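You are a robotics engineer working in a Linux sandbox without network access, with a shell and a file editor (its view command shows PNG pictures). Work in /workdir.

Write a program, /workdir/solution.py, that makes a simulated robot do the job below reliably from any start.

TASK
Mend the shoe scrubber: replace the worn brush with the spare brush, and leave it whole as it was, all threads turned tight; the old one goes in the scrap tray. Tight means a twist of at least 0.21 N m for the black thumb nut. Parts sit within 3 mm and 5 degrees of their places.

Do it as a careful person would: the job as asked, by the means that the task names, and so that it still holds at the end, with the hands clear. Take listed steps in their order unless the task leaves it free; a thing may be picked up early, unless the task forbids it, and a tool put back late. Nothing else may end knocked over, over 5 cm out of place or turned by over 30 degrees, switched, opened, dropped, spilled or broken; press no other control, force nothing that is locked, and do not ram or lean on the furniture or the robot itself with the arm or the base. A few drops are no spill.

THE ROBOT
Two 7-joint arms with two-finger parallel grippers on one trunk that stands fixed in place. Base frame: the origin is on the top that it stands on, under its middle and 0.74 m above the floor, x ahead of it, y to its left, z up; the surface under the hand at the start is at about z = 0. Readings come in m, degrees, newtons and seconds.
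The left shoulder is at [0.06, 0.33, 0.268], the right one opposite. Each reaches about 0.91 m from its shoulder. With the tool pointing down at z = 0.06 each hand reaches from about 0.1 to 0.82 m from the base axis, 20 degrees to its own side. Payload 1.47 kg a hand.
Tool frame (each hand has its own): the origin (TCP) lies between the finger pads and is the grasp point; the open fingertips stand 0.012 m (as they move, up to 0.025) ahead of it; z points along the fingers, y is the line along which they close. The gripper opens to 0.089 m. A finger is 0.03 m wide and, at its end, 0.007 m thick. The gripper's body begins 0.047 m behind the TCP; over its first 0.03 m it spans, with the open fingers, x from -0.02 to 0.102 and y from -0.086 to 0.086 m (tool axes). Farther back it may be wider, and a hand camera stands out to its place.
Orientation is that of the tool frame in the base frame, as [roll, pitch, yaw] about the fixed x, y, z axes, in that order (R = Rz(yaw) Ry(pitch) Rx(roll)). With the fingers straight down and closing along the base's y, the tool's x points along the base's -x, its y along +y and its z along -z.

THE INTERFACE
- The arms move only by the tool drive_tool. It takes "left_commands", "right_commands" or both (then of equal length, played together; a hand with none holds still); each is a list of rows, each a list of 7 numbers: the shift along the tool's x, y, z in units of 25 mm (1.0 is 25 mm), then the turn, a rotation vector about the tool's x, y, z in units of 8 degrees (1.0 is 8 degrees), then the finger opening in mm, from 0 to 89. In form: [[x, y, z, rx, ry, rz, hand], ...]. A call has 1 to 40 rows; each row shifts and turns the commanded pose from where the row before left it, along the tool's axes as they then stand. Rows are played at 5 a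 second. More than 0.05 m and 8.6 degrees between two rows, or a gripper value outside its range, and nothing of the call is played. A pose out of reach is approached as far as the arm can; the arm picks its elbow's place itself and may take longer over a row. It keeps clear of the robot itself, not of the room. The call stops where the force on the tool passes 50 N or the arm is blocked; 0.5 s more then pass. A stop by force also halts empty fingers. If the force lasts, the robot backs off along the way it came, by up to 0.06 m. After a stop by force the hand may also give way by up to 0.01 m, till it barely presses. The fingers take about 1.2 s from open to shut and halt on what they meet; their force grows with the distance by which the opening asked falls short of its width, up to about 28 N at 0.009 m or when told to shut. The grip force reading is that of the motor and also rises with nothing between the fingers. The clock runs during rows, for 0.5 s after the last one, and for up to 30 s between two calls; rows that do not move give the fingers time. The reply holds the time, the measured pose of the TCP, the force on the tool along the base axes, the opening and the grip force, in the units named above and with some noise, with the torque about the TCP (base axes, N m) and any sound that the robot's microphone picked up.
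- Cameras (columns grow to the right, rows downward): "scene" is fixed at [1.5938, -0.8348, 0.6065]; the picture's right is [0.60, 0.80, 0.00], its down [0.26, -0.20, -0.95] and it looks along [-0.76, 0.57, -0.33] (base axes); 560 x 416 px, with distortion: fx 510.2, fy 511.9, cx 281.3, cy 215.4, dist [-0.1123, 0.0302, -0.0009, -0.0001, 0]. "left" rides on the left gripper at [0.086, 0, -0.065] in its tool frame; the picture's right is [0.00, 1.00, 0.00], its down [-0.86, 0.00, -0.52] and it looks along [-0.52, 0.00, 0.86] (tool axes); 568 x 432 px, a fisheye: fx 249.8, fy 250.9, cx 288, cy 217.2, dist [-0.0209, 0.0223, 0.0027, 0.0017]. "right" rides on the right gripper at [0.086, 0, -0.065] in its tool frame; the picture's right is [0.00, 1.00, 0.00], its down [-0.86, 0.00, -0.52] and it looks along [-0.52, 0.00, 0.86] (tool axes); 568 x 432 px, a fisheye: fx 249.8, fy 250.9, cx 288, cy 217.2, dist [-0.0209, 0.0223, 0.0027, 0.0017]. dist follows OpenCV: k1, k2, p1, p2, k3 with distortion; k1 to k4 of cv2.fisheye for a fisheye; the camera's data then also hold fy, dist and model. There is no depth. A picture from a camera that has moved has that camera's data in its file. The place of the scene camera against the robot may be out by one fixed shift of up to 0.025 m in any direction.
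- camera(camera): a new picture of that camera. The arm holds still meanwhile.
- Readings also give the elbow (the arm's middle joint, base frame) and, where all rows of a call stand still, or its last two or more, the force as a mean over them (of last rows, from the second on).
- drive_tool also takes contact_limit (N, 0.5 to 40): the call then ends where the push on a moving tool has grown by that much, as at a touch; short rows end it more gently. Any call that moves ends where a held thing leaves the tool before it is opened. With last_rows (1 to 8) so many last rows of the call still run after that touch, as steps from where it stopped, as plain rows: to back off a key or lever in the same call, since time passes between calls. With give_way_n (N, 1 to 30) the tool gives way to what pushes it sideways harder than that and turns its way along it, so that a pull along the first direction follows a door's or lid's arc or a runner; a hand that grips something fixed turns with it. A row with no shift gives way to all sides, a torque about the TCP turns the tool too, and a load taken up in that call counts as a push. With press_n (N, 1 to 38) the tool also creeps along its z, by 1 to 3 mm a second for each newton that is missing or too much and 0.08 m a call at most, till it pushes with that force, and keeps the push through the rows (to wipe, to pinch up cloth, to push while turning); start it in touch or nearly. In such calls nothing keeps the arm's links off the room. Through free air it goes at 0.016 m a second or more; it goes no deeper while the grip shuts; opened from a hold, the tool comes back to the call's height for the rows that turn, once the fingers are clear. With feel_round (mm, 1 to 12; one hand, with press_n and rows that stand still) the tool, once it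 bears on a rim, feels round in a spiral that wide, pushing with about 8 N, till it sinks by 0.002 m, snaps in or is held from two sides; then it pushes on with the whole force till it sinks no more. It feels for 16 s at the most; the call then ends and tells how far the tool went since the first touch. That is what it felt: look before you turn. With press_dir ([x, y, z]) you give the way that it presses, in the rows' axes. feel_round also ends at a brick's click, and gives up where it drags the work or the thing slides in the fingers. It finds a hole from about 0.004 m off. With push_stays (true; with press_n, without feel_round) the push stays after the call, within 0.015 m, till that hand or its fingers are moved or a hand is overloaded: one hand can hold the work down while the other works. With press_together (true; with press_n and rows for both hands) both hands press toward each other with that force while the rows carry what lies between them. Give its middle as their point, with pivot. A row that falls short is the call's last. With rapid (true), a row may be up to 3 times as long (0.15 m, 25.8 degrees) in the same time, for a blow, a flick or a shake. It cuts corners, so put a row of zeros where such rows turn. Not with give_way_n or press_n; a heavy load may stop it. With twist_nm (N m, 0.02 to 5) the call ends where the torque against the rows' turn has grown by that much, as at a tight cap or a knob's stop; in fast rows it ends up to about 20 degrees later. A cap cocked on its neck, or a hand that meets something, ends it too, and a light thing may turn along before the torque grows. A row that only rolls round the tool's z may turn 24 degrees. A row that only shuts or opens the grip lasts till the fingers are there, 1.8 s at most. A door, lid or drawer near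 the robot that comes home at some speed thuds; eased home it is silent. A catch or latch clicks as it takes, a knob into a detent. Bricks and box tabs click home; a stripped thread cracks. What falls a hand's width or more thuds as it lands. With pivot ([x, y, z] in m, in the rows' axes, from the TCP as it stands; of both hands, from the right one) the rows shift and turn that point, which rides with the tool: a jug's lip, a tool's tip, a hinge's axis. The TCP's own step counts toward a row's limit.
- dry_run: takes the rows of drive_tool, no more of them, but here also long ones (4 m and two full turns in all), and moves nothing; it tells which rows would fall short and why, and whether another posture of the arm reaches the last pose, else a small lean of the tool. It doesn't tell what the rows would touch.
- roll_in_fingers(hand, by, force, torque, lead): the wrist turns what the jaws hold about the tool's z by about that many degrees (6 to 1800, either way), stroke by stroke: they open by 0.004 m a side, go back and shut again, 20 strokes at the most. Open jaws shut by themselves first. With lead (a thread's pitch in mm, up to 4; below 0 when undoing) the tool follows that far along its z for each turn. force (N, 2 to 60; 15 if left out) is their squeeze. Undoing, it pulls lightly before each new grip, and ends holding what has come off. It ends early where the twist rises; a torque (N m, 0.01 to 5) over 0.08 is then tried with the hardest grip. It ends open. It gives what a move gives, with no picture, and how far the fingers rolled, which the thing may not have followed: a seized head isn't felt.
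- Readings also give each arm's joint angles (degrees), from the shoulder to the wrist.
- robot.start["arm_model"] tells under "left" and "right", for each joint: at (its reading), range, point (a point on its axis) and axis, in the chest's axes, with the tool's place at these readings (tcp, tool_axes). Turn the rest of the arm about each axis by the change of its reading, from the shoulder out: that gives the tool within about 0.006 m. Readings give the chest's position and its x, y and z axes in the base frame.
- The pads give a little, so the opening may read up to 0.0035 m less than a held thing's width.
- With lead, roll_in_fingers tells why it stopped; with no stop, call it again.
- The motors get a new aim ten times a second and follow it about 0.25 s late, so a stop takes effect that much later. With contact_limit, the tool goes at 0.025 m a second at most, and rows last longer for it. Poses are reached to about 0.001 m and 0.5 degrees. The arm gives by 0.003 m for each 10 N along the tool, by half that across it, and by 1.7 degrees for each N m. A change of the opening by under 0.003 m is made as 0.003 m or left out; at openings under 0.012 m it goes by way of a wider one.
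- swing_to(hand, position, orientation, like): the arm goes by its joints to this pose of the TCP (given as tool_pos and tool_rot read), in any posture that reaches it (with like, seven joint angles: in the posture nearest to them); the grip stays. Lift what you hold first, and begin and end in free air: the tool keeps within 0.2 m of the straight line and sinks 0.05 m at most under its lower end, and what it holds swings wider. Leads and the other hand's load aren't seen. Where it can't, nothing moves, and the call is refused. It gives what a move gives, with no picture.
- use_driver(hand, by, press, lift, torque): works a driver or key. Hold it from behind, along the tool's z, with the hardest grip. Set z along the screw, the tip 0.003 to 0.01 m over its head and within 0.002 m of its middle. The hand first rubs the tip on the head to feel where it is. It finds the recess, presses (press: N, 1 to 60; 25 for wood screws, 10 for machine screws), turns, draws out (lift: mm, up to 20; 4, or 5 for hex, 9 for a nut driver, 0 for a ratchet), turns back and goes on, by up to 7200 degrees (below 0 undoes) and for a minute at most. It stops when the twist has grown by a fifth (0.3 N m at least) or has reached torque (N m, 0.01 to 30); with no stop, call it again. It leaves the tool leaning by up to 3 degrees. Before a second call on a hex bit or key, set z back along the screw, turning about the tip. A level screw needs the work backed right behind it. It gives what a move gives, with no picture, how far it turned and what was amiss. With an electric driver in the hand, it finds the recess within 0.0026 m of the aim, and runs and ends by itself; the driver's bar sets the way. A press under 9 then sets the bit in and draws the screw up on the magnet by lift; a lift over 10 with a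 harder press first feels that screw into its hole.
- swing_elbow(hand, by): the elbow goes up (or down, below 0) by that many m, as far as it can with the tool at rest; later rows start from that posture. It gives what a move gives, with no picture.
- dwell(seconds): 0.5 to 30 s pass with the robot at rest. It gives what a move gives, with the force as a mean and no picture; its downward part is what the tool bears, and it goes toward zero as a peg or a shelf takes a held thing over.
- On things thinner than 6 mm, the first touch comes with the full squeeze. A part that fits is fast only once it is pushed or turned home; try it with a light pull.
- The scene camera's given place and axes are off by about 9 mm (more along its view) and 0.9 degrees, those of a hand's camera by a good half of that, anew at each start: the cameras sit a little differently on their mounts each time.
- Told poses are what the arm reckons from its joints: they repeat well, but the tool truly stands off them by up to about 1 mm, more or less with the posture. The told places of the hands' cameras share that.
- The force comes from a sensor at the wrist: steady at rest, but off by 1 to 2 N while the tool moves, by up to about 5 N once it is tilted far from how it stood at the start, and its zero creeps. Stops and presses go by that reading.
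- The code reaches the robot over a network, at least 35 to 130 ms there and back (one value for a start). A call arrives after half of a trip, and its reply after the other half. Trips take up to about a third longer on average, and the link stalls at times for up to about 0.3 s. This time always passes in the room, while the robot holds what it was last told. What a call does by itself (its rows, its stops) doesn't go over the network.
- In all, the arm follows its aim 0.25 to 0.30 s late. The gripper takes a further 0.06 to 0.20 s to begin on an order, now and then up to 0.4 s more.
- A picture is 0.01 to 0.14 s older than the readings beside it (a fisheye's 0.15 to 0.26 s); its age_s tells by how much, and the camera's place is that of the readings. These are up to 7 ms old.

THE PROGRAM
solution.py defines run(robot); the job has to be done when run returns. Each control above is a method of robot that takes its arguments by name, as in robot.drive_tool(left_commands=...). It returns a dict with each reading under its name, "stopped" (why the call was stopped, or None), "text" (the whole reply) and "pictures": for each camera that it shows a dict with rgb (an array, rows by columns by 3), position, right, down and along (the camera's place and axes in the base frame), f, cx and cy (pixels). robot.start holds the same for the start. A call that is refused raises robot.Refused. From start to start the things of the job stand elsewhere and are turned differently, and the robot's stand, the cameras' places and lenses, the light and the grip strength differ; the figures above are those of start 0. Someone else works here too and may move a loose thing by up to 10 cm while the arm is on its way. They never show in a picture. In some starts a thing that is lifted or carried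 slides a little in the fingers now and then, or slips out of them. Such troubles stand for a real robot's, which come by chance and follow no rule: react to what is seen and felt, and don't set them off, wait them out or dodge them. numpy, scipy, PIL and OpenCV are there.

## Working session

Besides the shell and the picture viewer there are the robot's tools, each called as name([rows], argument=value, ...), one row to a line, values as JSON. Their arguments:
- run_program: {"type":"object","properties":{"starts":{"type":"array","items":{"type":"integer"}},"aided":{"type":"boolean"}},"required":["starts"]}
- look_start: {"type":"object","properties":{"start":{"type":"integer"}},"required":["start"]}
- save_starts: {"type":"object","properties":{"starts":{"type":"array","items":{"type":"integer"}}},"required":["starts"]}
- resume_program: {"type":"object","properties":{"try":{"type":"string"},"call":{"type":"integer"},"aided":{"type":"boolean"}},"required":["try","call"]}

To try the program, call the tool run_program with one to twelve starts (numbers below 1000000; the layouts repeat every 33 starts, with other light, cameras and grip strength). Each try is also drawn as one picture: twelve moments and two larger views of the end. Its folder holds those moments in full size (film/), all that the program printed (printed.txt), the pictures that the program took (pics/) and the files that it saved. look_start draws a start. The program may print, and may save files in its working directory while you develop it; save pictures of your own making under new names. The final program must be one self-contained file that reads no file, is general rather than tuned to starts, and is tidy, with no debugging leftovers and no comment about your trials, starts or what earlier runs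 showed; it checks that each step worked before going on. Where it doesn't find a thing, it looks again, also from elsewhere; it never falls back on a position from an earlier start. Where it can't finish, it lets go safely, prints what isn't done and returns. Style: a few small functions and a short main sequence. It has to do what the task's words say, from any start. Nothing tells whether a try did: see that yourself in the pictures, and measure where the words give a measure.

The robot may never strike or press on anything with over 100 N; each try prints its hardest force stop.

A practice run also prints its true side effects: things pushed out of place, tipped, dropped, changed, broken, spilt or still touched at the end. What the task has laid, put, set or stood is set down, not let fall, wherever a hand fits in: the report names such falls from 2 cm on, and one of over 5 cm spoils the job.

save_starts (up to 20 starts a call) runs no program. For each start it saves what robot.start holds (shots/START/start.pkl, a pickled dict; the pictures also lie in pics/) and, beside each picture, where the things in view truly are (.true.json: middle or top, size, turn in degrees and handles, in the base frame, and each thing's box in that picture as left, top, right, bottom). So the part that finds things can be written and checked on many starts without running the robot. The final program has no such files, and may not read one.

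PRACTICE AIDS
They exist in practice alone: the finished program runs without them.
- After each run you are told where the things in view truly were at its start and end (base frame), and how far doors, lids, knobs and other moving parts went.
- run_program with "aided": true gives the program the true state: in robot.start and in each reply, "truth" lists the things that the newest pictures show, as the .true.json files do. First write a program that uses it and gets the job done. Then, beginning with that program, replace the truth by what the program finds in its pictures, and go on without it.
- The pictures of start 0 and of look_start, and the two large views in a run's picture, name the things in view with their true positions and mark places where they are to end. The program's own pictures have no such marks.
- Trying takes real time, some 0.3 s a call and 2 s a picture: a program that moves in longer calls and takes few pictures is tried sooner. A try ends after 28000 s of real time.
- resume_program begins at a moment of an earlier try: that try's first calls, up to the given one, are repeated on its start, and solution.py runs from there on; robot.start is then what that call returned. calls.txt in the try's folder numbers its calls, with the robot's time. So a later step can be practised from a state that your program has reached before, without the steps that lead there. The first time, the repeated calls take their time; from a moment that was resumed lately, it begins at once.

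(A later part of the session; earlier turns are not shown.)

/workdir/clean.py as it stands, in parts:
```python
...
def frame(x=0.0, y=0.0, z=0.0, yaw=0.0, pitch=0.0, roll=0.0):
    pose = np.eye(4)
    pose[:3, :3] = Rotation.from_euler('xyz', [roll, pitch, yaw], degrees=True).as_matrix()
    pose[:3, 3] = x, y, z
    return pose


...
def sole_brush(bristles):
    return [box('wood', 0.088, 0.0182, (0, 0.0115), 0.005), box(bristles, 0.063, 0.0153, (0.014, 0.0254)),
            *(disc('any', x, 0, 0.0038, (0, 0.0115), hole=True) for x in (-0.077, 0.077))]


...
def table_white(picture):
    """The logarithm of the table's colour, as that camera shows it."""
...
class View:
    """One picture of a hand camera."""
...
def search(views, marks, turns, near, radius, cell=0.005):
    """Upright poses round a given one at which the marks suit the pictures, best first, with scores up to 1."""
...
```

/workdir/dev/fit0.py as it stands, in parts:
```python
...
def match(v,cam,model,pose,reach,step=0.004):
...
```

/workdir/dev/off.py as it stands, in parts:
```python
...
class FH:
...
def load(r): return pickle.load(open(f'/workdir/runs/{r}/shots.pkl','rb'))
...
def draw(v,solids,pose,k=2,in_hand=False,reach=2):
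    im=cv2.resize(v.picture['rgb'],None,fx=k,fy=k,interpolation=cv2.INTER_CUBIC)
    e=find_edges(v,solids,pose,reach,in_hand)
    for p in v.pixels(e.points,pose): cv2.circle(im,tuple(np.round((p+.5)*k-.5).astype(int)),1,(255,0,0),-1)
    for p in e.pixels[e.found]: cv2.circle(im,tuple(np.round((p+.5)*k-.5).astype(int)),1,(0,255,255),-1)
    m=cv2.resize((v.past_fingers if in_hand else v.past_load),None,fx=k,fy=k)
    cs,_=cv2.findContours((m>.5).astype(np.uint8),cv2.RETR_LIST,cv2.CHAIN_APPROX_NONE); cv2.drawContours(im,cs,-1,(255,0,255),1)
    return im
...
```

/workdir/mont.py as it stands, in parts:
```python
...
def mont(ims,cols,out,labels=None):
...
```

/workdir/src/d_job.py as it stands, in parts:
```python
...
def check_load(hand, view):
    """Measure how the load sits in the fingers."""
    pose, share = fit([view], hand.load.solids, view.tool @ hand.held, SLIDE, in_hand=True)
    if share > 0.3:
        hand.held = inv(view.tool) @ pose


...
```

```bash
cd /workdir; grep -n "!!\|50 N\|passed\|REFUSED" runs/015_*/log.txt | cut -c1-330 | sed -e 's/ q \[[^]]*\]//' | head -60
```

```text
runs/015_start103/log.txt:338:  #231 t475 l slide_home<put_on<persist n2 [221.6, 50.5, 32.1] [-179.9, -2.0, -90.0] F [0.3, -0.2, 0.3] Tz 0.05 w 0.0356 the left tool went since the first touch: [-0.0013, 0.0013, -0.0019] | stops so far: 1, the hardest at 50 N | stopped in row 2 (left hand): the fo
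runs/015_start103/log.txt:339:  #232 t476 l creep<slide_home<put_on n2 [221.7, 50.5, 33.8] [-179.9, -2.0, -90.0] F [0.3, -0.5, -1.0] Tz 0.03 w 0.0356 stops so far: 1, the hardest at 50 N
runs/015_start103/log.txt:340:  #233 t477 l creep<slide_home<put_on n8 [221.4, 50.3, 32.0] [180.0, -1.9, -90.1] F [0.3, 0.4, 0.3] Tz 0.01 w 0.0356 stops so far: 1, the hardest at 50 N | stopped in row 4 (left hand): the force on the tool changed by as much as was asked; the commanded pose now lie
runs/015_start103/log.txt:341:  #234 t478 l grip<let_go<put_on n1 [221.4, 50.3, 31.9] [180.0, -1.9, -90.1] F [0.1, 0.3, -0.5] Tz 0.01 w 0.05 stops so far: 1, the hardest at 50 N
runs/015_start103/log.txt:342:  #235 t481 l rise<let_go<put_on n8 [221.8, 50.5, 189.6] [180.0, -1.9, -90.1] F [0.2, 0.2, -0.4] Tz 0.01 w 0.05 stops so far: 1, the hardest at 50 N
runs/015_start103/log.txt:345:  #236 t484 l rise<go_home<take n9 [222.2, 50.5, 360.5] [180.0, -1.9, -90.1] F [0.3, 0.2, -0.6] Tz 0.0 w 0.05 stops so far: 1, the hardest at 50 N
runs/015_start103/log.txt:347:  #238 t489 r fly<take<bring n11 [538.6, -279.8, 186.7] [179.8, -0.1, -59.8] F [0.5, -0.1, -0.1] Tz -0.01 w 0.0799 stops so far: 1, the hardest at 50 N
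runs/015_start103/log.txt:352:  #240 t490 r fly<take<bring n2 [540.4, -279.8, 189.6] [179.8, -0.1, -60.3] F [0.4, -0.2, -0.3] Tz -0.01 w 0.0799 stops so far: 1, the hardest at 50 N
runs/015_start103/log.txt:353:  #241 t495 r creep<take<bring n20 [540.5, -279.9, 99.1] [180.0, 0.2, -59.9] F [0.5, -0.1, 0.0] Tz 0.0 w 0.0799 stops so far: 1, the hardest at 50 N
runs/015_start103/log.txt:356:  #243 t496 r take<bring<put_on n2 [539.4, -279.6, 98.6] [180.0, 0.2, -59.9] F [0.3, 0.0, 0.3] Tz -0.01 w 0.0799 stops so far: 1, the hardest at 50 N
runs/015_start103/log.txt:357:  #244 t498 r creep<take<bring n10 [539.6, -279.2, 53.9] [-179.7, 0.0, -60.0] F [0.4, 0.0, -0.2] Tz -0.01 w 0.0799 stops so far: 1, the hardest at 50 N
runs/015_start103/log.txt:358:  #245 t500 r grip<take<bring n1 [539.5, -279.8, 53.7] [-179.9, -0.3, -60.0] F [0.3, -0.5, 0.9] Tz -0.07 w 0.0612 stops so far: 1, the hardest at 50 N
runs/015_start103/log.txt:359:  #246 t502 r creep<take<bring n6 [538.8, -279.3, 73.9] [-180.0, -0.3, -60.0] F [0.3, 0.0, -2.7] Tz -0.01 w 0.0612 stops so far: 1, the hardest at 50 N
runs/015_start103/log.txt:360:  #247 t503 r rise<take<bring n6 [539.0, -278.7, 189.3] [-180.0, -0.3, -60.0] F [0.3, -0.2, -2.8] Tz -0.01 w 0.0612 stops so far: 1, the hardest at 50 N
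runs/015_start103/log.txt:361:  #248 t507 r fly<bring<put_on n13 [221.8, -52.1, 190.6] [179.8, -0.2, -1.1] F [0.3, 0.2, -2.8] Tz -0.01 w 0.0612 stops so far: 1, the hardest at 50 N
runs/015_start103/log.txt:369:  #251 t509 r creep<line_up<put_on n8 [224.8, -51.7, 157.4] [-179.8, -0.2, -0.7] F [0.4, 0.2, -2.4] Tz 0.0 w 0.0612 stops so far: 1, the hardest at 50 N
runs/015_start103/log.txt:375:  #253 t515 r creep<slide_home<put_on n27 [225.3, -51.6, 79.4] [-179.9, -0.6, -0.7] F [0.6, -0.2, -2.5] Tz 0.0 w 0.0612 stops so far: 1, the hardest at 50 N
runs/015_start103/log.txt:376:  #254 t517 r creep<slide_home<put_on n8 [224.9, -51.8, 75.1] [-180.0, -0.5, -0.6] F [0.4, -0.3, -2.5] Tz -0.01 w 0.0612 stops so far: 1, the hardest at 50 N | stopped in row 7 (right hand): the force on the tool changed by as much as was asked; the commanded pose n
runs/015_start103/log.txt:377:  #255 t518 r grip<let_go<put_on n1 [224.9, -51.7, 75.1] [-180.0, -0.5, -0.6] F [0.4, -0.2, 0.0] Tz -0.01 w 0.0745 stops so far: 1, the hardest at 50 N
runs/015_start103/log.txt:378:  #256 t520 r rise<let_go<put_on n6 [224.9, -52.0, 189.9] [-180.0, -0.5, -0.6] F [0.3, 0.0, 0.0] Tz -0.01 w 0.0745 stops so far: 1, the hardest at 50 N
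runs/015_start103/log.txt:381:  #257 t523 r rise<go_home<take n9 [226.1, -51.8, 360.7] [-180.0, -0.5, -0.7] F [0.5, -0.1, -0.2] Tz -0.01 w 0.0745 stops so far: 1, the hardest at 50 N
runs/015_start103/log.txt:383:  #259 t528 l fly<take<bring n7 [411.0, 549.2, 191.2] [-179.8, -0.1, -0.4] F [0.0, -0.1, -0.1] Tz 0.0 w 0.0799 stops so far: 1, the hardest at 50 N
runs/015_start103/log.txt:388:  #261 t529 l fly<take<bring n2 [412.4, 548.3, 189.5] [179.7, 0.0, -0.3] F [0.0, 0.2, -0.2] Tz 0.02 w 0.0799 stops so far: 1, the hardest at 50 N
runs/015_start103/log.txt:389:  #262 t534 l creep<take<bring n20 [412.0, 549.7, 97.9] [-180.0, 0.1, -0.3] F [0.2, 0.0, 0.2] Tz 0.01 w 0.0799 stops so far: 1, the hardest at 50 N
runs/015_start103/log.txt:392:  #264 t535 l take<bring<put_on n2 [412.2, 549.6, 99.0] [-179.9, 0.1, 0.2] F [0.3, 0.0, 0.1] Tz 0.01 w 0.0799 stops so far: 1, the hardest at 50 N
runs/015_start103/log.txt:393:  #265 t538 l creep<take<bring n11 [410.7, 549.5, 53.7] [-180.0, 0.1, -0.3] F [0.2, 0.0, 0.0] Tz 0.01 w 0.0799 stops so far: 1, the hardest at 50 N
runs/015_start103/log.txt:394:  #266 t540 l grip<take<bring n1 [410.6, 549.6, 53.7] [-180.0, 0.1, -0.3] F [0.1, 0.3, 0.0] Tz 0.0 w 0.0612 stops so far: 1, the hardest at 50 N
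runs/015_start103/log.txt:395:  #267 t541 l creep<take<bring n6 [410.5, 549.2, 73.7] [-179.9, 0.1, -0.3] F [0.4, 0.1, -2.9] Tz 0.0 w 0.0612 stops so far: 1, the hardest at 50 N
runs/015_start103/log.txt:396:  #268 t543 l rise<take<bring n6 [410.5, 549.0, 190.3] [-179.8, 0.0, -0.3] F [0.2, 0.3, -2.8] Tz 0.01 w 0.0612 stops so far: 1, the hardest at 50 N
runs/015_start103/log.txt:397:  #269 t547 l fly<bring<put_on n15 [224.0, 119.3, 189.7] [-179.9, -0.1, -0.7] F [0.3, -0.1, -2.5] Tz 0.0 w 0.0612 stops so far: 1, the hardest at 50 N
runs/015_start103/log.txt:405:  #272 t549 l creep<line_up<put_on n8 [222.6, 120.5, 157.7] [179.7, -0.1, -1.2] F [0.5, -0.1, -2.7] Tz 0.0 w 0.0612 stops so far: 1, the hardest at 50 N
runs/015_start103/log.txt:410:  #274 t550 l creep<line_up<put_on n2 [221.5, 119.6, 157.9] [-179.7, -0.1, -0.7] F [0.3, 0.3, -2.8] Tz 0.01 w 0.0612 stops so far: 1, the hardest at 50 N
runs/015_start103/log.txt:415:  #276 t552 l creep<line_up<put_on n2 [222.4, 120.1, 157.6] [179.8, -0.1, -1.2] F [0.3, 0.1, -2.7] Tz 0.0 w 0.0612 stops so far: 1, the hardest at 50 N
runs/015_start103/log.txt:421:  #278 t558 l creep<slide_home<put_on n28 [222.2, 120.5, 79.6] [179.9, 0.0, -0.7] F [0.2, 0.0, -2.5] Tz 0.01 w 0.0612 stops so far: 1, the hardest at 50 N
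runs/015_start103/log.txt:422:  #279 t560 l creep<slide_home<put_on n9 [222.1, 120.2, 74.8] [-179.7, 0.0, -0.9] F [0.4, 0.2, -2.5] Tz 0.01 w 0.0612 stops so far: 1, the hardest at 50 N | stopped in row 7 (left hand): the force on the tool changed by as much as was asked; the commanded pose now li
runs/015_start103/log.txt:423:  #280 t561 l grip<let_go<put_on n1 [222.1, 120.1, 74.8] [-179.7, 0.0, -0.9] F [0.4, 0.2, -0.2] Tz 0.01 w 0.0749 stops so far: 1, the hardest at 50 N
runs/015_start103/log.txt:424:  #281 t563 l rise<let_go<put_on n6 [222.0, 120.9, 190.1] [-179.8, 0.0, -0.9] F [0.2, 0.0, -0.3] Tz 0.01 w 0.0749 stops so far: 1, the hardest at 50 N
runs/015_start103/log.txt:427:  #282 t565 l rise<go_home<take n9 [221.3, 120.3, 359.5] [-179.7, 0.0, -0.9] F [0.3, 0.0, -0.5] Tz 0.0 w 0.0749 stops so far: 1, the hardest at 50 N
runs/015_start103/log.txt:429:  #284 t571 r fly<take<bring n12 [459.2, -139.1, 186.6] [179.4, 0.0, -75.2] F [0.4, 0.0, -0.4] Tz -0.02 w 0.0497 stops so far: 1, the hardest at 50 N
runs/015_start103/log.txt:434:  #286 t572 r fly<take<bring n2 [460.3, -139.3, 190.8] [180.0, -0.1, -74.7] F [0.3, -0.1, -0.2] Tz -0.01 w 0.0497 stops so far: 1, the hardest at 50 N
runs/015_start103/log.txt:435:  #287 t577 r creep<take<bring n25 [460.8, -139.7, 72.4] [179.9, -0.1, -75.2] F [0.1, 0.0, 0.1] Tz -0.01 w 0.0497 stops so far: 1, the hardest at 50 N
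runs/015_start103/log.txt:438:  #289 t578 r take<bring<put_on n2 [460.1, -139.5, 73.4] [-179.9, 0.2, -74.8] F [0.1, -0.1, 0.1] Tz -0.01 w 0.0497 stops so far: 1, the hardest at 50 N
runs/015_start103/log.txt:439:  #290 t581 r creep<take<bring n11 [460.1, -139.6, 28.3] [-179.9, 0.2, -74.8] F [0.2, 0.2, -0.1] Tz -0.01 w 0.0497 stops so far: 1, the hardest at 50 N
runs/015_start103/log.txt:440:  #291 t582 r grip<take<bring n1 [460.1, -139.5, 28.4] [179.9, -0.3, -74.8] F [0.3, 0.0, 0.4] Tz -0.01 w 0.0317 stops so far: 1, the hardest at 50 N
runs/015_start103/log.txt:441:  #292 t584 r creep<take<bring n5 [459.9, -139.6, 48.2] [179.9, -0.3, -74.8] F [0.3, 0.2, -0.6] Tz -0.02 w 0.0317 stops so far: 1, the hardest at 50 N
runs/015_start103/log.txt:442:  #293 t586 r rise<take<bring n7 [459.4, -139.7, 190.3] [180.0, -0.2, -75.2] F [0.5, -0.1, -0.3] Tz -0.02 w 0.0317 stops so far: 1, the hardest at 50 N
runs/015_start103/log.txt:443:  #294 t590 r fly<bring<put_on n18 [219.9, -74.4, 189.4] [-179.8, -0.2, 59.2] F [0.7, -0.3, -0.5] Tz -0.01 w 0.0317 stops so far: 1, the hardest at 50 N
runs/015_start103/log.txt:451:  #297 t594 r creep<line_up<put_on n13 [223.8, -72.9, 132.0] [179.8, -1.2, 59.2] F [0.2, -0.2, -0.3] Tz 0.0 w 0.0317 stops so far: 1, the hardest at 50 N
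runs/015_start103/log.txt:456:  #299 t595 r creep<line_up<put_on n2 [222.9, -71.6, 131.8] [-180.0, -1.7, 59.2] F [0.4, -0.2, -0.4] Tz -0.01 w 0.0317 stops so far: 1, the hardest at 50 N
runs/015_start103/log.txt:462:  #301 t596 r creep<slide_home<put_on n4 [223.4, -72.6, 123.6] [179.8, -2.3, 59.2] F [0.1, -0.2, -0.1] Tz -0.01 w 0.0317 stops so far: 1, the hardest at 50 N
runs/015_start103/log.txt:463:  #302 t598 r creep<slide_home<put_on n9 [223.6, -72.5, 118.7] [180.0, -1.7, 59.1] F [-0.2, -0.4, 0.3] Tz -0.02 w 0.0313 stops so far: 1, the hardest at 50 N | stopped in row 6 (right hand): the force on the tool changed by as much as was asked; the commanded pose no
runs/015_start103/log.txt:465:  #303 t601 r spin<twist<screw_on n9 [222.8, -75.9, 117.8] [-179.0, 1.1, -84.1] F [-2.6, -9.6, 1.3] Tz 0.03 w 0.0313 stops so far: 1, the hardest at 50 N
runs/015_start103/log.txt:466:  #304 t602 r grip<swing_back<screw_on n1 [222.8, -75.9, 117.8] [-179.0, 1.1, -84.1] F [0.3, -0.2, 0.0] Tz -0.02 w 0.0421 stops so far: 1, the hardest at 50 N
runs/015_start103/log.txt:467:  #305 t606 r spin<swing_back<screw_on n15 [222.7, -71.9, 119.5] [178.9, 1.4, -161.1] F [0.5, -0.1, 0.1] Tz -0.01 w 0.0421 stops so far: 1, the hardest at 50 N
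runs/015_start103/log.txt:468:  #306 t607 r grip<screw_on<put_on n1 [223.2, -73.9, 119.6] [179.2, 1.4, -161.3] F [2.9, -5.9, 1.7] Tz -0.02 w 0.0299 stops so far: 1, the hardest at 50 N
runs/015_start103/log.txt:469:  #307 t612 r spin<twist<screw_on n15 [222.3, -73.1, 118.2] [-179.1, 1.0, -83.6] F [-3.7, -2.6, 2.2] Tz 0.01 w 0.0295 stops so far: 1, the hardest at 50 N
runs/015_start103/log.txt:470:  #308 t613 r grip<swing_back<screw_on n1 [222.3, -73.1, 118.2] [-179.2, 1.0, -83.7] F [0.3, 0.0, 0.2] Tz 0.0 w 0.0418 stops so far: 1, the hardest at 50 N
runs/015_start103/log.txt:471:  #309 t617 r spin<swing_back<screw_on n15 [221.9, -72.5, 117.1] [178.8, 1.5, -160.7] F [0.3, -0.1, -0.1] Tz 0.0 w 0.0418 stops so far: 1, the hardest at 50 N
runs/015_start103/log.txt:472:  #310 t618 r grip<screw_on<put_on n1 [222.7, -74.3, 117.1] [179.0, 1.5, -160.9] F [2.1, -4.4, 1.7] Tz -0.02 w 0.0317 stops so far: 1, the hardest at 50 N
runs/015_start103/log.txt:473:  #311 t623 r spin<twist<screw_on n15 [222.7, -74.1, 116.0] [-179.1, 1.3, -83.8] F [-0.5, -4.5, 0.9] Tz 0.02 w 0.0313 stops so far: 1, the hardest at 50 N
```

```bash
cd /workdir; for s in 62 101 102; do echo == $s; grep -n "tighten" runs/015_start$s/log.txt | sed -e 's/ q \[[^]]*\]//' | awk '{printf "%s ", $0; print ""}' | sed -E 's/.*#([0-9]+) t([0-9]+).*\] \[[^]]*, ([-0-9.]+)\] F.*Tz ([-0-9.e]+) w ([0-9.]+).*/#\1 \3 T\4 w\5/' | tr '\n' ';' ; echo; done
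```

```text
== 62
#348 94.0 T0.12 w0.0315;#349 90.2 T0.12 w0.0315;#350 86.4 T0.07 w0.0315;#351 82.3 T0.26 w0.0315;#352 78.3 T0.31 w0.0315;#353 74.5 T0.25 w0.0315;#354 70.5 T0.36 w0.0315;#416 -152.3 T0.08 w0.0312;#417 -156.2 T0.16 w0.0312;#418 -160.2 T0.13 w0.0307;#419 -164.3 T0.15 w0.0305;#420 -168.2 T0.21 w0.0295;#421 -172.1 T0.29 w0.0295;#422 -176.0 T0.32 w0.0295;#423 -179.8 T0.42 w0.0295;
== 101
#318 123.5 T0.02 w0.0316;#319 119.3 T0.18 w0.0313;#320 115.6 T0.13 w0.0313;#321 111.6 T0.15 w0.0308;#322 107.4 T-0.02 w0.03;#323 103.8 T0.12 w0.0297;#324 99.8 T0.34 w0.0297;#325 95.4 T0.12 w0.0297;#326 91.9 T0.47 w0.0297;#327 87.8 T0.36 w0.0297;#328 84.1 T0.61 w0.0297;#384 86.2 T0.15 w0.0313;#385 82.4 T0.16 w0.0313;#386 78.2 T0.15 w0.0305;#387 74.1 T0.02 w0.0297;#388 70.1 T0.1 w0.0297;#389 66.3 T0.09 w0.0297;#390 62.3 T0.19 w0.0297;#391 58.6 T0.53 w0.0297;#392 54.7 T0.45 w0.0297;
== 102
#315 -168.1 T0.18 w0.0316;#316 -172.2 T0.23 w0.0316;#317 -176.2 T0.15 w0.0316;#318 -180.0 T0.3 w0.0316;#319 176.3 T0.45 w0.0316;#320 172.0 T0.17 w0.032;#321 168.1 T0.3 w0.032;#322 164.0 T0.24 w0.0316;#323 159.8 T0.17 w0.0316;#324 155.9 T0.22 w0.0313;#325 151.6 T0.12 w0.0304;#326 147.8 T0.22 w0.0296;#327 144.2 T0.36 w0.0296;#328 140.2 T0.56 w0.0296;#388 111.1 T0.13 w0.032;#389 107.4 T0.16 w0.0316;#390 103.1 T0.18 w0.032;#391 99.3 T0.28 w0.032;#392 95.5 T0.33 w0.032;#393 91.5 T0.15 w0.032;#394 87.6 T0.2 w0.032;#395 83.3 T0.07 w0.0316;#396 79.4 T0.19 w0.0316;#397 75.5 T0.01 w0.0308;#398 71.2 T-0.13 w0.0299;#399 67.9 T0.17 w0.0296;#400 63.5 T0.24 w0.0296;#401 60.0 T0.38 w0.0299;#402 55.8 T0.15 w0.0299;#403 52.4 T0.53 w0.0299;
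```

```bash
cd /workdir; cat > lg <<'EOF'
#!/bin/bash
# lg run from-pattern count width
awk -v p="$2" '$0 ~ p {f=1} f' runs/$1/log.txt | head -${3:-40} | sed -E -e 's/ q \[[^]]*\]//' -e 's/stopped in row [0-9]+ \((left|right) hand\): the force on the tool changed by as much as was asked.*/TOUCH/' -e 's/<persist//; s/<run//; s/stops so far: [0-9]+, the hardest at [0-9]+ N( \| )?//' | cut -c1-${4:-200}
EOF
./lg 015_start103 "#22[0-9] t4[5-7]" 32 420; grep -h "^!!" runs/015_*/log.txt | sort | uniq -c
```

```text
  #220 t452 l fly<bring<put_on n12 [225.2, 46.7, 189.9] [179.9, -0.3, -90.2] F [0.3, 0.3, -1.4] Tz 0.01 w 0.0356 
  #221 t452 look 38 locate
   search [(0.43, 223, 37, -92)]
   fit sight 1 (223.5 37.7 0.0|0.0 0.0 -92.7) -> (222.5 34.1 0.0|0.0 0.0 -90.9) share 0.94
   sight scrubber True [([0.223, 0.034, 0.048], -90.0, 0)]
  #222 t452 look 39 put_on
   fit check_load 1 (225.1 31.6 163.2|-0.1 -0.3 -90.2) -> (224.7 31.7 163.2|-0.1 -0.8 -90.6) share 0.37
   held (14.8 0.4 26.7|-180.0 0.5 0.4) [([0.226, 0.032, 0.179], 90.0, 1)]
  #223 t458 l creep<line_up<put_on n26 [223.2, 49.3, 70.0] [-179.8, 0.6, -90.6] F [-0.1, 0.2, -1.1] Tz 0.01 w 0.0356 
  #224 t458 look 40 line_up
   fit check_load 1 (222.8 34.7 43.1|0.2 0.1 -91.0) -> (222.6 34.7 45.9|0.2 1.9 -91.0) share 0.48
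   held (14.9 0.5 24.0|180.0 -1.3 0.4) [([0.224, 0.035, 0.059], 89.0, 1)]
   fit confirm 1 (222.5 34.1 0.0|0.0 0.0 -90.9) -> (222.2 34.1 0.0|0.0 0.0 -90.9) share 0.65
  #225 t459 l creep<line_up<put_on n2 [222.8, 50.4, 65.5] [-180.0, -1.5, -90.6] F [0.2, 0.0, -1.0] Tz 0.01 w 0.0356 
  #226 t459 look 41 line_up
   fit check_load 1 (222.1 34.9 41.9|-0.0 -0.2 -91.0) -> (222.3 35.0 42.4|-0.0 0.2 -91.1) share 0.50
   held (14.8 0.3 23.5|180.0 -1.7 0.5) [([0.223, 0.035, 0.055], 89.0, 2)]
   fit confirm 1 (222.2 34.1 0.0|0.0 0.0 -90.9) -> (222.7 34.0 0.0|0.0 0.0 -90.9) share 0.62
  #227 t460 l creep<line_up<put_on n2 [222.5, 49.2, 65.4] [-180.0, -1.5, -90.6] F [0.1, 0.2, -1.1] Tz 0.01 w 0.0356 
  #228 t460 look 42 line_up
   fit check_load 1 (222.0 33.8 42.3|-0.0 0.2 -91.1) -> (222.1 33.6 42.2|0.0 0.1 -91.2) share 0.53
   held (15.0 0.3 23.6|180.0 -1.6 0.6) [([0.223, 0.034, 0.055], 89.0, 2)]
   fit confirm 1 (222.7 34.0 0.0|0.0 0.0 -90.9) -> (222.4 33.8 0.0|0.0 0.0 -90.9) share 0.68
>> slide_home ['']
  #229 t463 l creep<slide_home<put_on n12 [222.9, 49.3, 36.5] [-179.9, -1.2, -90.0] F [-1.0, 0.2, 3.5] Tz 0.07 w 0.0356 
  #230 t465 l creep<slide_home<put_on n10 [223.0, 49.0, 34.1] [-180.0, -1.5, -90.0] F [-0.2, 0.0, -0.2] Tz 0.02 w 0.0356 TOUCH
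  #231 t475 l slide_home<put_on n2 [221.6, 50.5, 32.1] [-179.9, -2.0, -90.0] F [0.3, -0.2, 0.3] Tz 0.05 w 0.0356 the left tool went since the first touch: [-0.0013, 0.0013, -0.0019] | stopped in row 2 (left hand): the force on the tool passed its limit at 50 N (the readings are from after the stop); the commanded pose is now the measured one
  #232 t476 l creep<slide_home<put_on n2 [221.7, 50.5, 33.8] [-179.9, -2.0, -90.0] F [0.3, -0.5, -1.0] Tz 0.03 w 0.0356 
  #233 t477 l creep<slide_home<put_on n8 [221.4, 50.3, 32.0] [180.0, -1.9, -90.1] F [0.3, 0.4, 0.3] Tz 0.01 w 0.0356 TOUCH
  #234 t478 l grip<let_go<put_on n1 [221.4, 50.3, 31.9] [180.0, -1.9, -90.1] F [0.1, 0.3, -0.5] Tz 0.01 w 0.05 
  #235 t481 l rise<let_go<put_on n8 [221.8, 50.5, 189.6] [180.0, -1.9, -90.1] F [0.2, 0.2, -0.4] Tz 0.01 w 0.05 
>> put_on ['side brush']
      1 !! set_down Mishap('the side brush found no footing')
      1 !! set_down Mishap('the thumb nut slipped out of the fingers')
      8 !! slide_home Mishap('the spare brush does not go home')
      1 !! take Mishap('the thumb nut is not to be seen where it was')
      1 !! take Trouble('no hand can get at the thumb nut')
```

```bash
cd /workdir; cat dev/off.py; cat mont.py; ./lg 015_start111 "put_on ..spare" 64 170
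```

```text
import sys,pickle,time; sys.path.insert(0,'/workdir')
from mont import mont
exec(open('/workdir/src/a_head.py').read()); exec(open('/workdir/src/b_vision.py').read())
TR=pickle.load(open('/workdir/dev/TR.pkl','rb'))
class FH:
    def __init__(s,name): s.name=name; s.mount=np.eye(4); s.white=None; s.load=None
def load(r): return pickle.load(open(f'/workdir/runs/{r}/shots.pkl','rb'))
def views_of(r,hands=None,white_from=None):
    hands=hands or {h:FH(h) for h in('left','right')}; out=[]
    S=load(r)
    for s in S:
        if s['cam']=='scene': out.append(None); continue
        h=hands[s['cam']]; st=s['state']; n=h.name
        if h.white is None: h.white=np.median([table_white(t['pic']) for t in S if t['cam']==n][:4],axis=0)
        h.pose=frame(*st[n+'_tool_pos'],*st[n+'_tool_rot'][::-1]); h.width=st[n+'_gripper_width']
        v=View(h,s['pic']); v.tag=s['tag']; v.state=st; out.append(v)
    return out
def show(T): return (np.round(T[:3,3]*1000,1).tolist(),np.round(Rotation.from_matrix(T[:3,:3]).as_euler('xyz',degrees=True),1).tolist())
def draw(v,solids,pose,k=2,in_hand=False,reach=2):
    im=cv2.resize(v.picture['rgb'],None,fx=k,fy=k,interpolation=cv2.INTER_CUBIC)
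    e=find_edges(v,solids,pose,reach,in_hand)
    for p in v.pixels(e.points,pose): cv2.circle(im,tuple(np.round((p+.5)*k-.5).astype(int)),1,(255,0,0),-1)
    for p in e.pixels[e.found]: cv2.circle(im,tuple(np.round((p+.5)*k-.5).astype(int)),1,(0,255,255),-1)
    m=cv2.resize((v.past_fingers if in_hand else v.past_load),None,fx=k,fy=k)
    cs,_=cv2.findContours((m>.5).astype(np.uint8),cv2.RETR_LIST,cv2.CHAIN_APPROX_NONE); cv2.drawContours(im,cs,-1,(255,0,255),1)
    return im
def whole():
    s=Thing('scrubber',BASE); s.parts=[make_nut(0),make_nut(180),make_side_brush(0),make_side_brush(180),make_sole_brush('worn','brown')]; return s
import sys, pickle, cv2, numpy as np
from PIL import Image
def mont(ims,cols,out,labels=None):
    h,w=ims[0].shape[:2]
    rows=(len(ims)+cols-1)//cols
    M=np.zeros((rows*h,cols*w,3),np.uint8)
    for i,im in enumerate(ims):
        im=np.ascontiguousarray(cv2.resize(im,(w,h)))
        cv2.putText(im,str(labels[i] if labels else i),(4,16),0,0.55,(255,0,255),2)
        M[i//cols*h:(i//cols+1)*h,i%cols*w:(i%cols+1)*w]=im
    Image.fromarray(M).save(out)
if __name__=='__main__':
    S=pickle.load(open(sys.argv[1]+'/shots.pkl','rb'))
    idx=eval(sys.argv[2]) if len(sys.argv)>2 else range(len(S))
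    cols=int(sys.argv[3]) if len(sys.argv)>3 else 3
    k=float(sys.argv[4]) if len(sys.argv)>4 else 1
    box=eval(sys.argv[5]) if len(sys.argv)>5 else (0,0,568,432)
    mont([cv2.resize(S[i]['pic']['rgb'][box[1]:box[3],box[0]:box[2]],None,fx=k,fy=k,interpolation=cv2.INTER_CUBIC) for i in idx],cols,'v/a.png',[f"{i} {S[i]['tag']}" for i in idx])
>> put_on ['spare brush']
>> take ['spare brush']
  #197 t426 l fly<take<bring n13 [370.6, 495.5, 189.5] [179.9, 0.0, 94.2] F [-0.6, -0.3, 0.0] Tz 0.01 w 0.0547 
  #198 t428 l fly<look_round<locate n4 [370.1, 509.5, 190.7] [179.8, 0.0, 139.9] F [-0.2, -0.3, -0.1] Tz 0.0 w 0.0547 
  #199 t428 look 34 look_round
  #200 t430 l fly<look_round<locate n7 [371.0, 509.7, 189.9] [-180.0, 0.1, 30.1] F [-0.3, -0.1, 0.1] Tz 0.01 w 0.0547 
  #201 t430 look 35 look_round
  #202 t432 l fly<look_round<locate n7 [369.2, 510.2, 190.0] [-179.9, 0.0, -80.0] F [-0.2, -0.2, -0.2] Tz 0.01 w 0.0547 
  #203 t432 look 36 look_round
   search [(0.78, 370, 505, -84), (0.24, 299, 560, -168), (0.21, 434, 560, -12), (0.17, 324, 590, -36)]
   fit sight 3 (370.0 505.0 8.0|0.0 0.0 -84.0) -> (371.0 504.5 11.2|3.2 -6.9 -84.7) share 0.60
   fit sight 3 (370.0 505.0 8.0|0.0 -10.0 -84.0) -> (371.0 504.5 11.2|3.2 -6.9 -84.7) share 0.61
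   fit sight 3 (370.0 505.0 8.0|-0.0 10.0 -84.0) -> (371.0 504.5 11.2|3.1 -6.8 -84.7) share 0.59
   sight spare brush True [([0.371, 0.507, 0.027], 95.0, 7)]
  #204 t436 l fly<take<bring n11 [370.8, 492.3, 190.1] [177.0, 7.0, 95.6] F [-0.2, 0.0, 0.1] Tz 0.01 w 0.0547 
  #205 t441 l creep<take<bring n23 [369.8, 493.1, 85.1] [177.0, 7.0, 95.5] F [-0.2, -0.3, -0.2] Tz 0.01 w 0.0547 
  #206 t441 look 37 take
   fit confirm 1 (371.0 504.5 11.2|3.2 -6.9 -84.7) -> (371.5 505.1 11.1|3.2 -6.9 -84.8) share 0.61
  #207 t442 l take<bring<put_on n2 [370.8, 493.6, 85.1] [176.6, 6.7, 95.0] F [-0.1, 0.0, -0.1] Tz 0.01 w 0.0547 
  #208 t445 l creep<take<bring n11 [371.7, 493.4, 39.4] [176.6, 6.7, 95.0] F [-0.1, -0.2, 0.1] Tz 0.01 w 0.0547 
  #209 t447 l grip<take<bring n1 [371.6, 493.4, 39.3] [177.0, 7.0, 95.0] F [-0.1, -0.1, -0.1] Tz 0.0 w 0.0361 
  #210 t449 l creep<take<bring n6 [371.4, 493.3, 59.6] [177.0, 7.0, 95.0] F [0.0, -0.2, -0.8] Tz 0.0 w 0.0361 
  #211 t451 l rise<take<bring n7 [370.7, 493.3, 189.9] [176.8, 6.9, 95.1] F [0.0, -0.1, -1.0] Tz 0.01 w 0.0361 
  #212 t457 l fly<bring<put_on n25 [198.4, 111.4, 190.6] [180.0, 0.0, -86.8] F [-0.4, -0.1, -0.9] Tz 0.0 w 0.0361 
  #213 t457 look 38 locate
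   search [(0.5, 198, 97, -85)]
   fit sight 1 (198.8 97.0 0.0|0.0 0.0 -85.2) -> (198.7 96.8 0.0|0.0 0.0 -87.1) share 0.92
   sight scrubber True [([0.199, 0.098, 0.048], -87.0, 0)]
  #214 t457 look 39 put_on
   fit check_load 1 (199.2 96.4 164.0|0.0 0.0 93.2) -> (199.4 96.2 166.2|0.0 -1.1 93.0) share 0.41
   held (15.2 -0.1 24.4|-180.0 1.1 -179.8) [([0.199, 0.096, 0.18], -87.0, 3)]
  #215 t463 l creep<line_up<put_on n26 [198.2, 112.2, 65.9] [179.9, -1.4, -87.3] F [-0.3, -0.2, -0.9] Tz 0.01 w 0.0361 
  #216 t463 look 40 line_up
   fit check_load 1 (199.0 96.4 41.9|0.1 0.3 92.5) -> (199.3 96.2 45.1|0.1 -2.7 93.1) share 0.66
   held (15.5 -0.4 21.2|180.0 4.1 179.6) [([0.199, 0.096, 0.055], -87.0, 3)]
   fit confirm 1 (198.7 96.8 0.0|0.0 0.0 -87.1) -> (199.2 97.0 0.0|0.0 0.0 -87.1) share 0.69
  #217 t464 l creep<line_up<put_on n2 [198.2, 114.1, 62.6] [-179.8, -4.0, -87.3] F [-0.2, -0.2, -0.9] Tz 0.01 w 0.0361 
  #218 t464 look 41 line_up
   fit check_load 1 (199.4 97.2 42.5|-0.2 -0.1 93.1) -> (199.1 97.4 43.7|-0.2 -0.9 93.3) share 0.75
   held (15.4 -0.1 20.1|180.0 4.9 179.5) [([0.199, 0.098, 0.053], -87.0, 5)]
   fit confirm 1 (199.2 97.0 0.0|0.0 0.0 -87.1) -> (199.2 96.8 0.0|0.0 0.0 -87.2) share 0.67
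  #219 t466 l creep<line_up<put_on n2 [198.5, 113.8, 60.0] [-179.9, -4.7, -87.8] F [-0.3, -0.4, -1.1] Tz 0.02 w 0.0361 
  #220 t466 look 42 line_up
   fit check_load 1 (199.2 96.9 41.3|-0.1 -0.2 92.7) -> (199.2 96.8 42.2|-0.1 -0.9 92.8) share 0.72
   held (15.5 -0.0 19.2|180.0 5.6 179.4) [([0.199, 0.097, 0.05], -88.0, 5)]
   fit confirm 1 (199.2 96.8 0.0|0.0 0.0 -87.2) -> (199.3 96.6 0.0|0.0 0.0 -87.1) share 0.70
>> slide_home ['']
  #221 t468 l creep<slide_home<put_on n12 [198.3, 113.9, 43.0] [179.9, -5.3, -87.8] F [-0.3, 0.1, -1.1] Tz 0.01 w 0.0357 TOUCH
  #222 t475 l slide_home<put_on n2 [198.0, 114.8, 33.1] [180.0, -5.7, -86.0] F [-1.2, -0.6, -0.7] Tz -0.13 w 0.0361 the left tool went since the first touch: [-0.0003, 0.
  #223 t476 l creep<slide_home<put_on n3 [198.0, 114.9, 33.1] [180.0, -5.7, -86.2] F [-0.1, 0.7, 1.6] Tz -0.12 w 0.0361 TOUCH
!! slide_home Mishap('the spare brush does not go home')
>> put_on ['spare brush']
  #224 t478 l rise<fly<bring n8 [198.1, 115.8, 190.1] [180.0, -5.7, -86.1] F [0.0, -0.2, -1.0] Tz 0.01 w 0.0361 
  #225 t479 l fly<bring<put_on n2 [198.2, 113.5, 189.8] [-180.0, -5.7, -87.6] F [-0.3, -0.1, -1.3] Tz 0.01 w 0.0361 
  #226 t479 look 43 locate
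   search [(0.44, 199, 96, -89)]
   fit sight 1 (199.3 96.6 0.0|0.0 0.0 -89.1) -> (198.7 96.8 0.0|0.0 0.0 -87.2) share 0.89
   sight scrubber True [([0.199, 0.098, 0.048], -87.0, 0)]
  #227 t479 look 44 put_on
   fit check_load 1 (199.0 96.2 172.3|0.0 0.1 93.0) -> (198.6 96.2 167.1|-0.0 -2.6 92.6) share 0.63
   held (15.0 0.3 24.3|180.0 8.3 179.8) [([0.199, 0.096, 0.179], -88.0, 0)]
  #228 t486 l creep<line_up<put_on n27 [197.8, 115.0, 63.6] [179.9, -8.1, -87.6] F [-0.1, -0.1, -1.0] Tz 0.02 w 0.0361 
  #229 t486 look 45 line_up
   fit check_load 1 (198.2 96.7 41.7|0.1 -0.2 92.6) -> (198.9 96.4 41.1|0.0 0.4 92.2) share 0.73
```

```bash
cd /workdir; for f in runs/01[45]_*; do echo $f $(grep -B1 -m1 "sight spare" $f/log.txt | sed -E 's/.*-> //; s/sight spare brush True//' | tr '\n' ' '); grep -A60 "take ..spare" $f/log.txt | grep -m2 held | tr '\n' ' '; echo; done; python3 mont.py runs/015_start111 "[34,35,36,37,39,41]" 3 1
```

```text
runs/014_start0

runs/014_start1

runs/014_start118

runs/014_start23

runs/014_start41

runs/014_start5

runs/014_start62

runs/014_start77

runs/015_start101 (402.2 565.7 8.7|0.6 -0.1 21.1) share 0.59 [([0.401, 0.565, 0.025], -159.0, 0)]
   held (15.5 0.4 31.7|-180.0 -3.8 -0.2) [([0.326, 0.174, 0.173], -138.0, 3)]    held (15.3 0.3 29.7|-180.0 -4.9 0.0) [([0.325, 0.174, 0.056], -138.0, 1)] 
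runs/015_start102 (388.7 506.3 14.2|-8.1 4.9 52.6) share 0.62 [([0.388, 0.509, 0.03], 53.0, 8)]
   held (15.2 -0.2 26.5|180.0 -0.0 0.1) [([0.288, 0.124, 0.178], -78.0, 2)]    held (15.4 -0.4 27.3|-180.0 1.0 0.2) [([0.288, 0.125, 0.059], -78.0, 2)] 
runs/015_start103 (374.4 381.7 12.8|-1.7 -6.9 -75.3) share 0.66 [([0.374, 0.384, 0.028], 106.0, 8)]
   held (14.8 0.4 26.7|-180.0 0.5 0.4) [([0.226, 0.032, 0.179], 90.0, 1)]    held (14.9 0.5 24.0|180.0 -1.3 0.4) [([0.224, 0.035, 0.059], 89.0, 1)] 
runs/015_start105

runs/015_start108

runs/015_start109 (346.6 323.7 11.2|10.8 -0.4 -20.4) share 0.63 [([0.345, 0.322, 0.028], 160.0, 10)]
   held (15.0 0.0 27.0|180.0 0.0 -0.0) [([0.217, 0.081, 0.177], 86.0, 6)]    held (15.1 -0.3 28.9|-180.0 -0.4 -0.3) [([0.22, 0.081, 0.057], 86.0, 6)] 
runs/015_start111 (371.0 504.5 11.2|3.1 -6.8 -84.7) share 0.59 [([0.371, 0.507, 0.027], 95.0, 7)]
   held (15.2 -0.1 24.4|-180.0 1.1 -179.8) [([0.199, 0.096, 0.18], -87.0, 3)]    held (15.5 -0.4 21.2|180.0 4.1 179.6) [([0.199, 0.096, 0.055], -87.0, 3)] 
runs/015_start118 (408.3 218.5 13.6|1.4 -6.9 80.5) share 0.62 [([0.411, 0.22, 0.027], 80.0, 7)]
   held (14.9 0.3 25.8|180.0 3.2 180.0) [([0.196, 0.094, 0.174], 81.0, 0)]    held (15.1 0.4 27.6|180.0 2.5 -179.9) [([0.195, 0.094, 0.052], 82.0, 3)] 
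runs/015_start41 (249.2 86.4 8.4|-0.7 5.0 60.6) share 0.61 [([0.248, 0.088, 0.025], 60.0, 6)]
   held (18.0 0.6 29.9|180.0 -1.0 0.6) [([0.542, -0.13, 0.176], 40.0, 1)]    held (17.4 0.7 27.0|180.0 -2.0 0.3) [([0.538, -0.131, 0.059], 41.0, 1)] 
runs/015_start62 (260.9 360.2 10.9|5.6 -6.0 64.2) share 0.69 [([0.262, 0.359, 0.026], -116.0, 8)]
   held (16.4 -0.4 24.5|180.0 -1.2 0.4) [([0.181, 0.099, 0.178], 86.0, 1)]    held (15.9 -0.4 21.1|180.0 -4.1 0.4) [([0.182, 0.102, 0.056], 87.0, 2)] 
```

View /workdir/v/a.png

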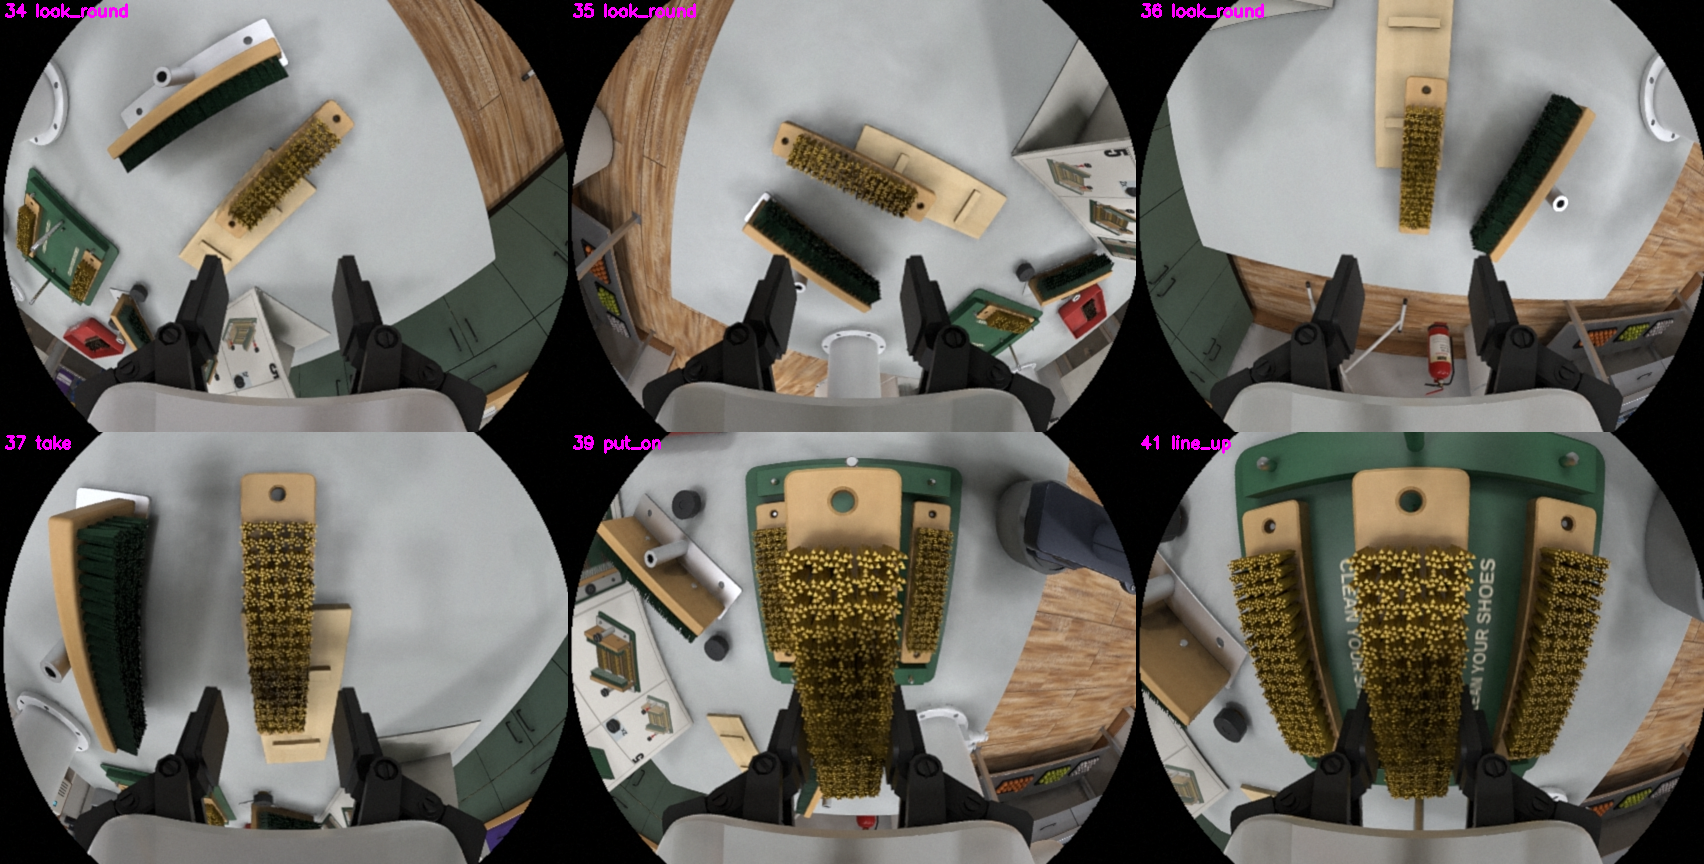

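```bash
cd /workdir; cat > dev/held.py <<'EOF'
import re,glob,sys
for f in sorted(glob.glob('runs/01[345]_*/log.txt')):
    cur=None; out=[]; last=None
    for l in open(f):
        m=re.match(r">> take \['(.*)'\]",l)
        if m: cur=m.group(1); first=True
        m=re.search(r'fit check_load.*share (.*)',l)
        if m: last=m.group(1)
        m=re.match(r'   held \((.*)\)\s\[',l)
        if m and first:
            v=[float(x) for x in m.group(1).replace('|',' ').split(')')[0].split()]
            out.append('%s %.0f,%.0f,%.0f/%.0f(%s)'%(cur[:2],v[0],v[1],v[2],v[4],last[1:])); first=False
    print(f[5:-8],' '.join(out))
EOF
python3 dev/held.py
```

```text
013_start0 th 4,-0,28/-0(.00) th 2,-1,28/1(.00) si 2,-22,55/0(.93) si 2,22,54/-0(.67)
013_start1 th -2,1,28/1(.00) th 0,-1,28/-1(.62) si -0,-21,54/-0(.90) si -0,22,55/0(.98)
013_start23 th 1,-0,28/-1(.87) th 1,-0,28/0(.00) si -0,21,55/0(.92) si 0,-22,55/-0(.86)
013_start5 th 1,0,28/0(.92) th 2,0,29/0(.93) si -1,21,54/-0(.88) si 0,-22,54/0(.93)
014_start0 th 1,-1,28/-1(.00) th 0,-1,29/1(.00) si 0,-21,54/0(.93) si 1,21,55/-0(.93)
014_start1 th -0,1,28/0(.88) th -0,-1,26/-1(.57) si 0,-21,54/0(.81) si -2,21,55/0(.96) wo 15,-0,29/-1(.56) wo 16,0,31/-1(.79)
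014_start118 th 0,0,27/0(.86)
014_start23 th 2,-0,27/-1(.85) th 0,-0,28/0(.93) si -0,22,55/-0(.96) si 0,-22,54/-0(.90) wo 15,0,29/1(.62)
014_start41 th 2,0,28/-1(.00)
014_start5 th -0,1,27/0(.90) th 1,1,28/0(.00) si -0,21,54/0(.75) si 0,-22,55/-0(.93) wo 16,1,30/2(.71) wo 30,0,57/35(.61) wo 34,0,58/35(.18) wo 31,1,57/-38(.55) wo 15,1,30/-2(.79)
014_start62 th 0,1,28/0(.88) th 0,-0,29/0(.12) si -1,-21,54/0(.95) si -1,23,55/-0(.88) wo 14,0,29/0(.74)
014_start77 th 2,-0,29/0(.43) th 0,-0,28/1(.92) si -1,18,57/-0(.93) si -1,-21,55/0(.89) wo 14,-3,29/-2(.67) wo 29,-3,53/-34(.54)
015_start101 th 0,0,28/-0(.00) th 0,-0,27/0(.90) si -2,-20,55/0(.90) si -1,22,54/-0(.82) wo 14,-0,31/2(.63) sp 16,0,32/-4(.62) si 0,-22,56/0(.83) si -0,21,56/-0(.86) th 0,-0,28/-0(.85) th 0,0,27/0(.00)
015_start102 th 1,-0,28/-0(.75) th 2,0,28/-0(.88) si -1,22,54/0(.95) si -1,-21,54/0(.97) wo 14,-1,28/0(.71) sp 15,-0,26/-0(.45) si 0,21,54/-0(.86) si 1,-21,55/-0(.96) th -2,1,28/0(.00) th 0,-0,27/0(.00)
015_start103 th 2,-0,28/1(.00) th 2,0,28/0(.00) si -0,22,55/0(.88) si -0,-22,54/-0(.87) wo 18,0,30/-2(.67) sp 15,0,27/0(.37) si -2,23,54/0(.92) si 1,-22,54/0(.99) th -3,1,28/1(.00) th 1,-0,27/0(.00)
015_start105 th -0,0,28/-1(.00)
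015_start108 
015_start109 th 0,-0,28/0(.86) th 0,-0,29/0(.00) si -1,-22,60/0(.89) si -0,22,59/0(.83) wo 15,-0,31/-3(.75) sp 15,0,27/0(.26) si 0,-22,55/0(.96) si -0,22,59/-0(.83) th -1,0,28/0(.00) th -0,-0,28/0(.00)
015_start111 th -1,1,28/1(.00) th -0,0,29/1(.00) si 0,22,54/-0(.89) si -1,-21,54/0(.79) wo 15,-0,30/2(.68) sp 15,-0,24/1(.41)
015_start118 th -1,1,28/1(.00) th 0,-0,28/1(.00) si -0,-21,53/0(.90) si 2,22,54/-0(.95) wo 15,-1,26/1(.61) sp 15,0,26/3(.38) si 0,-21,55/0(.91) si -1,22,56/0(.95) th -0,1,29/1(.00) th 1,-1,27/1(.95)
015_start41 th 3,1,29/0(.00) th 2,0,28/1(.00) si 0,-21,54/-0(.88) si -1,23,55/-0(.88) wo 15,1,29/1(.68) wo 32,-1,59/-34(.65) sp 18,1,30/-1(.50) si -1,-22,55/0(.75) si 0,21,54/-0(.76) th 0,0,28/-2(.95) th -0,0,28/1(.00)
015_start62 th 1,0,27/0(.00) th -0,0,28/0(.00) si -1,-22,54/-0(.96) si 0,22,54/-0(.69) wo 15,0,27/0(.68) sp 16,-0,24/-1(.33) si 1,-21,54/-0(.96) si 1,22,55/0(.88) th -1,1,28/0(.00) th 1,-0,28/0(.00)
```

```bash
cd /workdir; cat >> dev/off.py <<'EOF'
def views2(r):
    """views with each shot's own mount and load"""
    S=load(r); out=[]; wh={}
    for s in S:
        n=s['cam']; h=FH(n); st=s['state']
        if n not in wh: wh[n]=np.median([table_white(t['pic']) for t in S if t['cam']==n][:4],axis=0)
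        h.white=wh[n]; h.mount=s['mount']; h.pose=frame(*st[n+'_tool_pos'],*st[n+'_tool_rot'][::-1]); h.width=st[n+'_gripper_width']
        v=View(h,s['pic']); v.tag=s['tag']; v.state=st; v.load=s['load']; v.held=s['held']; out.append(v)
    return out
def sh(T): return '(%.1f %.1f %.1f|%.1f %.1f %.1f)'%(*(T[:3,3]*1000),*Rotation.from_matrix(T[:3,:3]).as_euler('xyz',degrees=True))
EOF
cat > dev/t7.py <<'EOF'
exec(open('/workdir/dev/off.py').read())
ims=[];lab=[]
for r in ['015_start101','015_start102','015_start109','015_start111','015_start118','015_start62']:
    V=views2(r); v=[v for v in V if v.load=='spare brush' and v.tag=='put_on'][0]
    im=draw(v,sole_brush('yellow'),v.tool@v.held,2,True,5)[20:800,330:810]; ims.append(im); lab.append(r[9:])
mont(ims,3,'/workdir/v/a.png',lab)
EOF
python3 dev/t7.py
```

```text
(no output)
```

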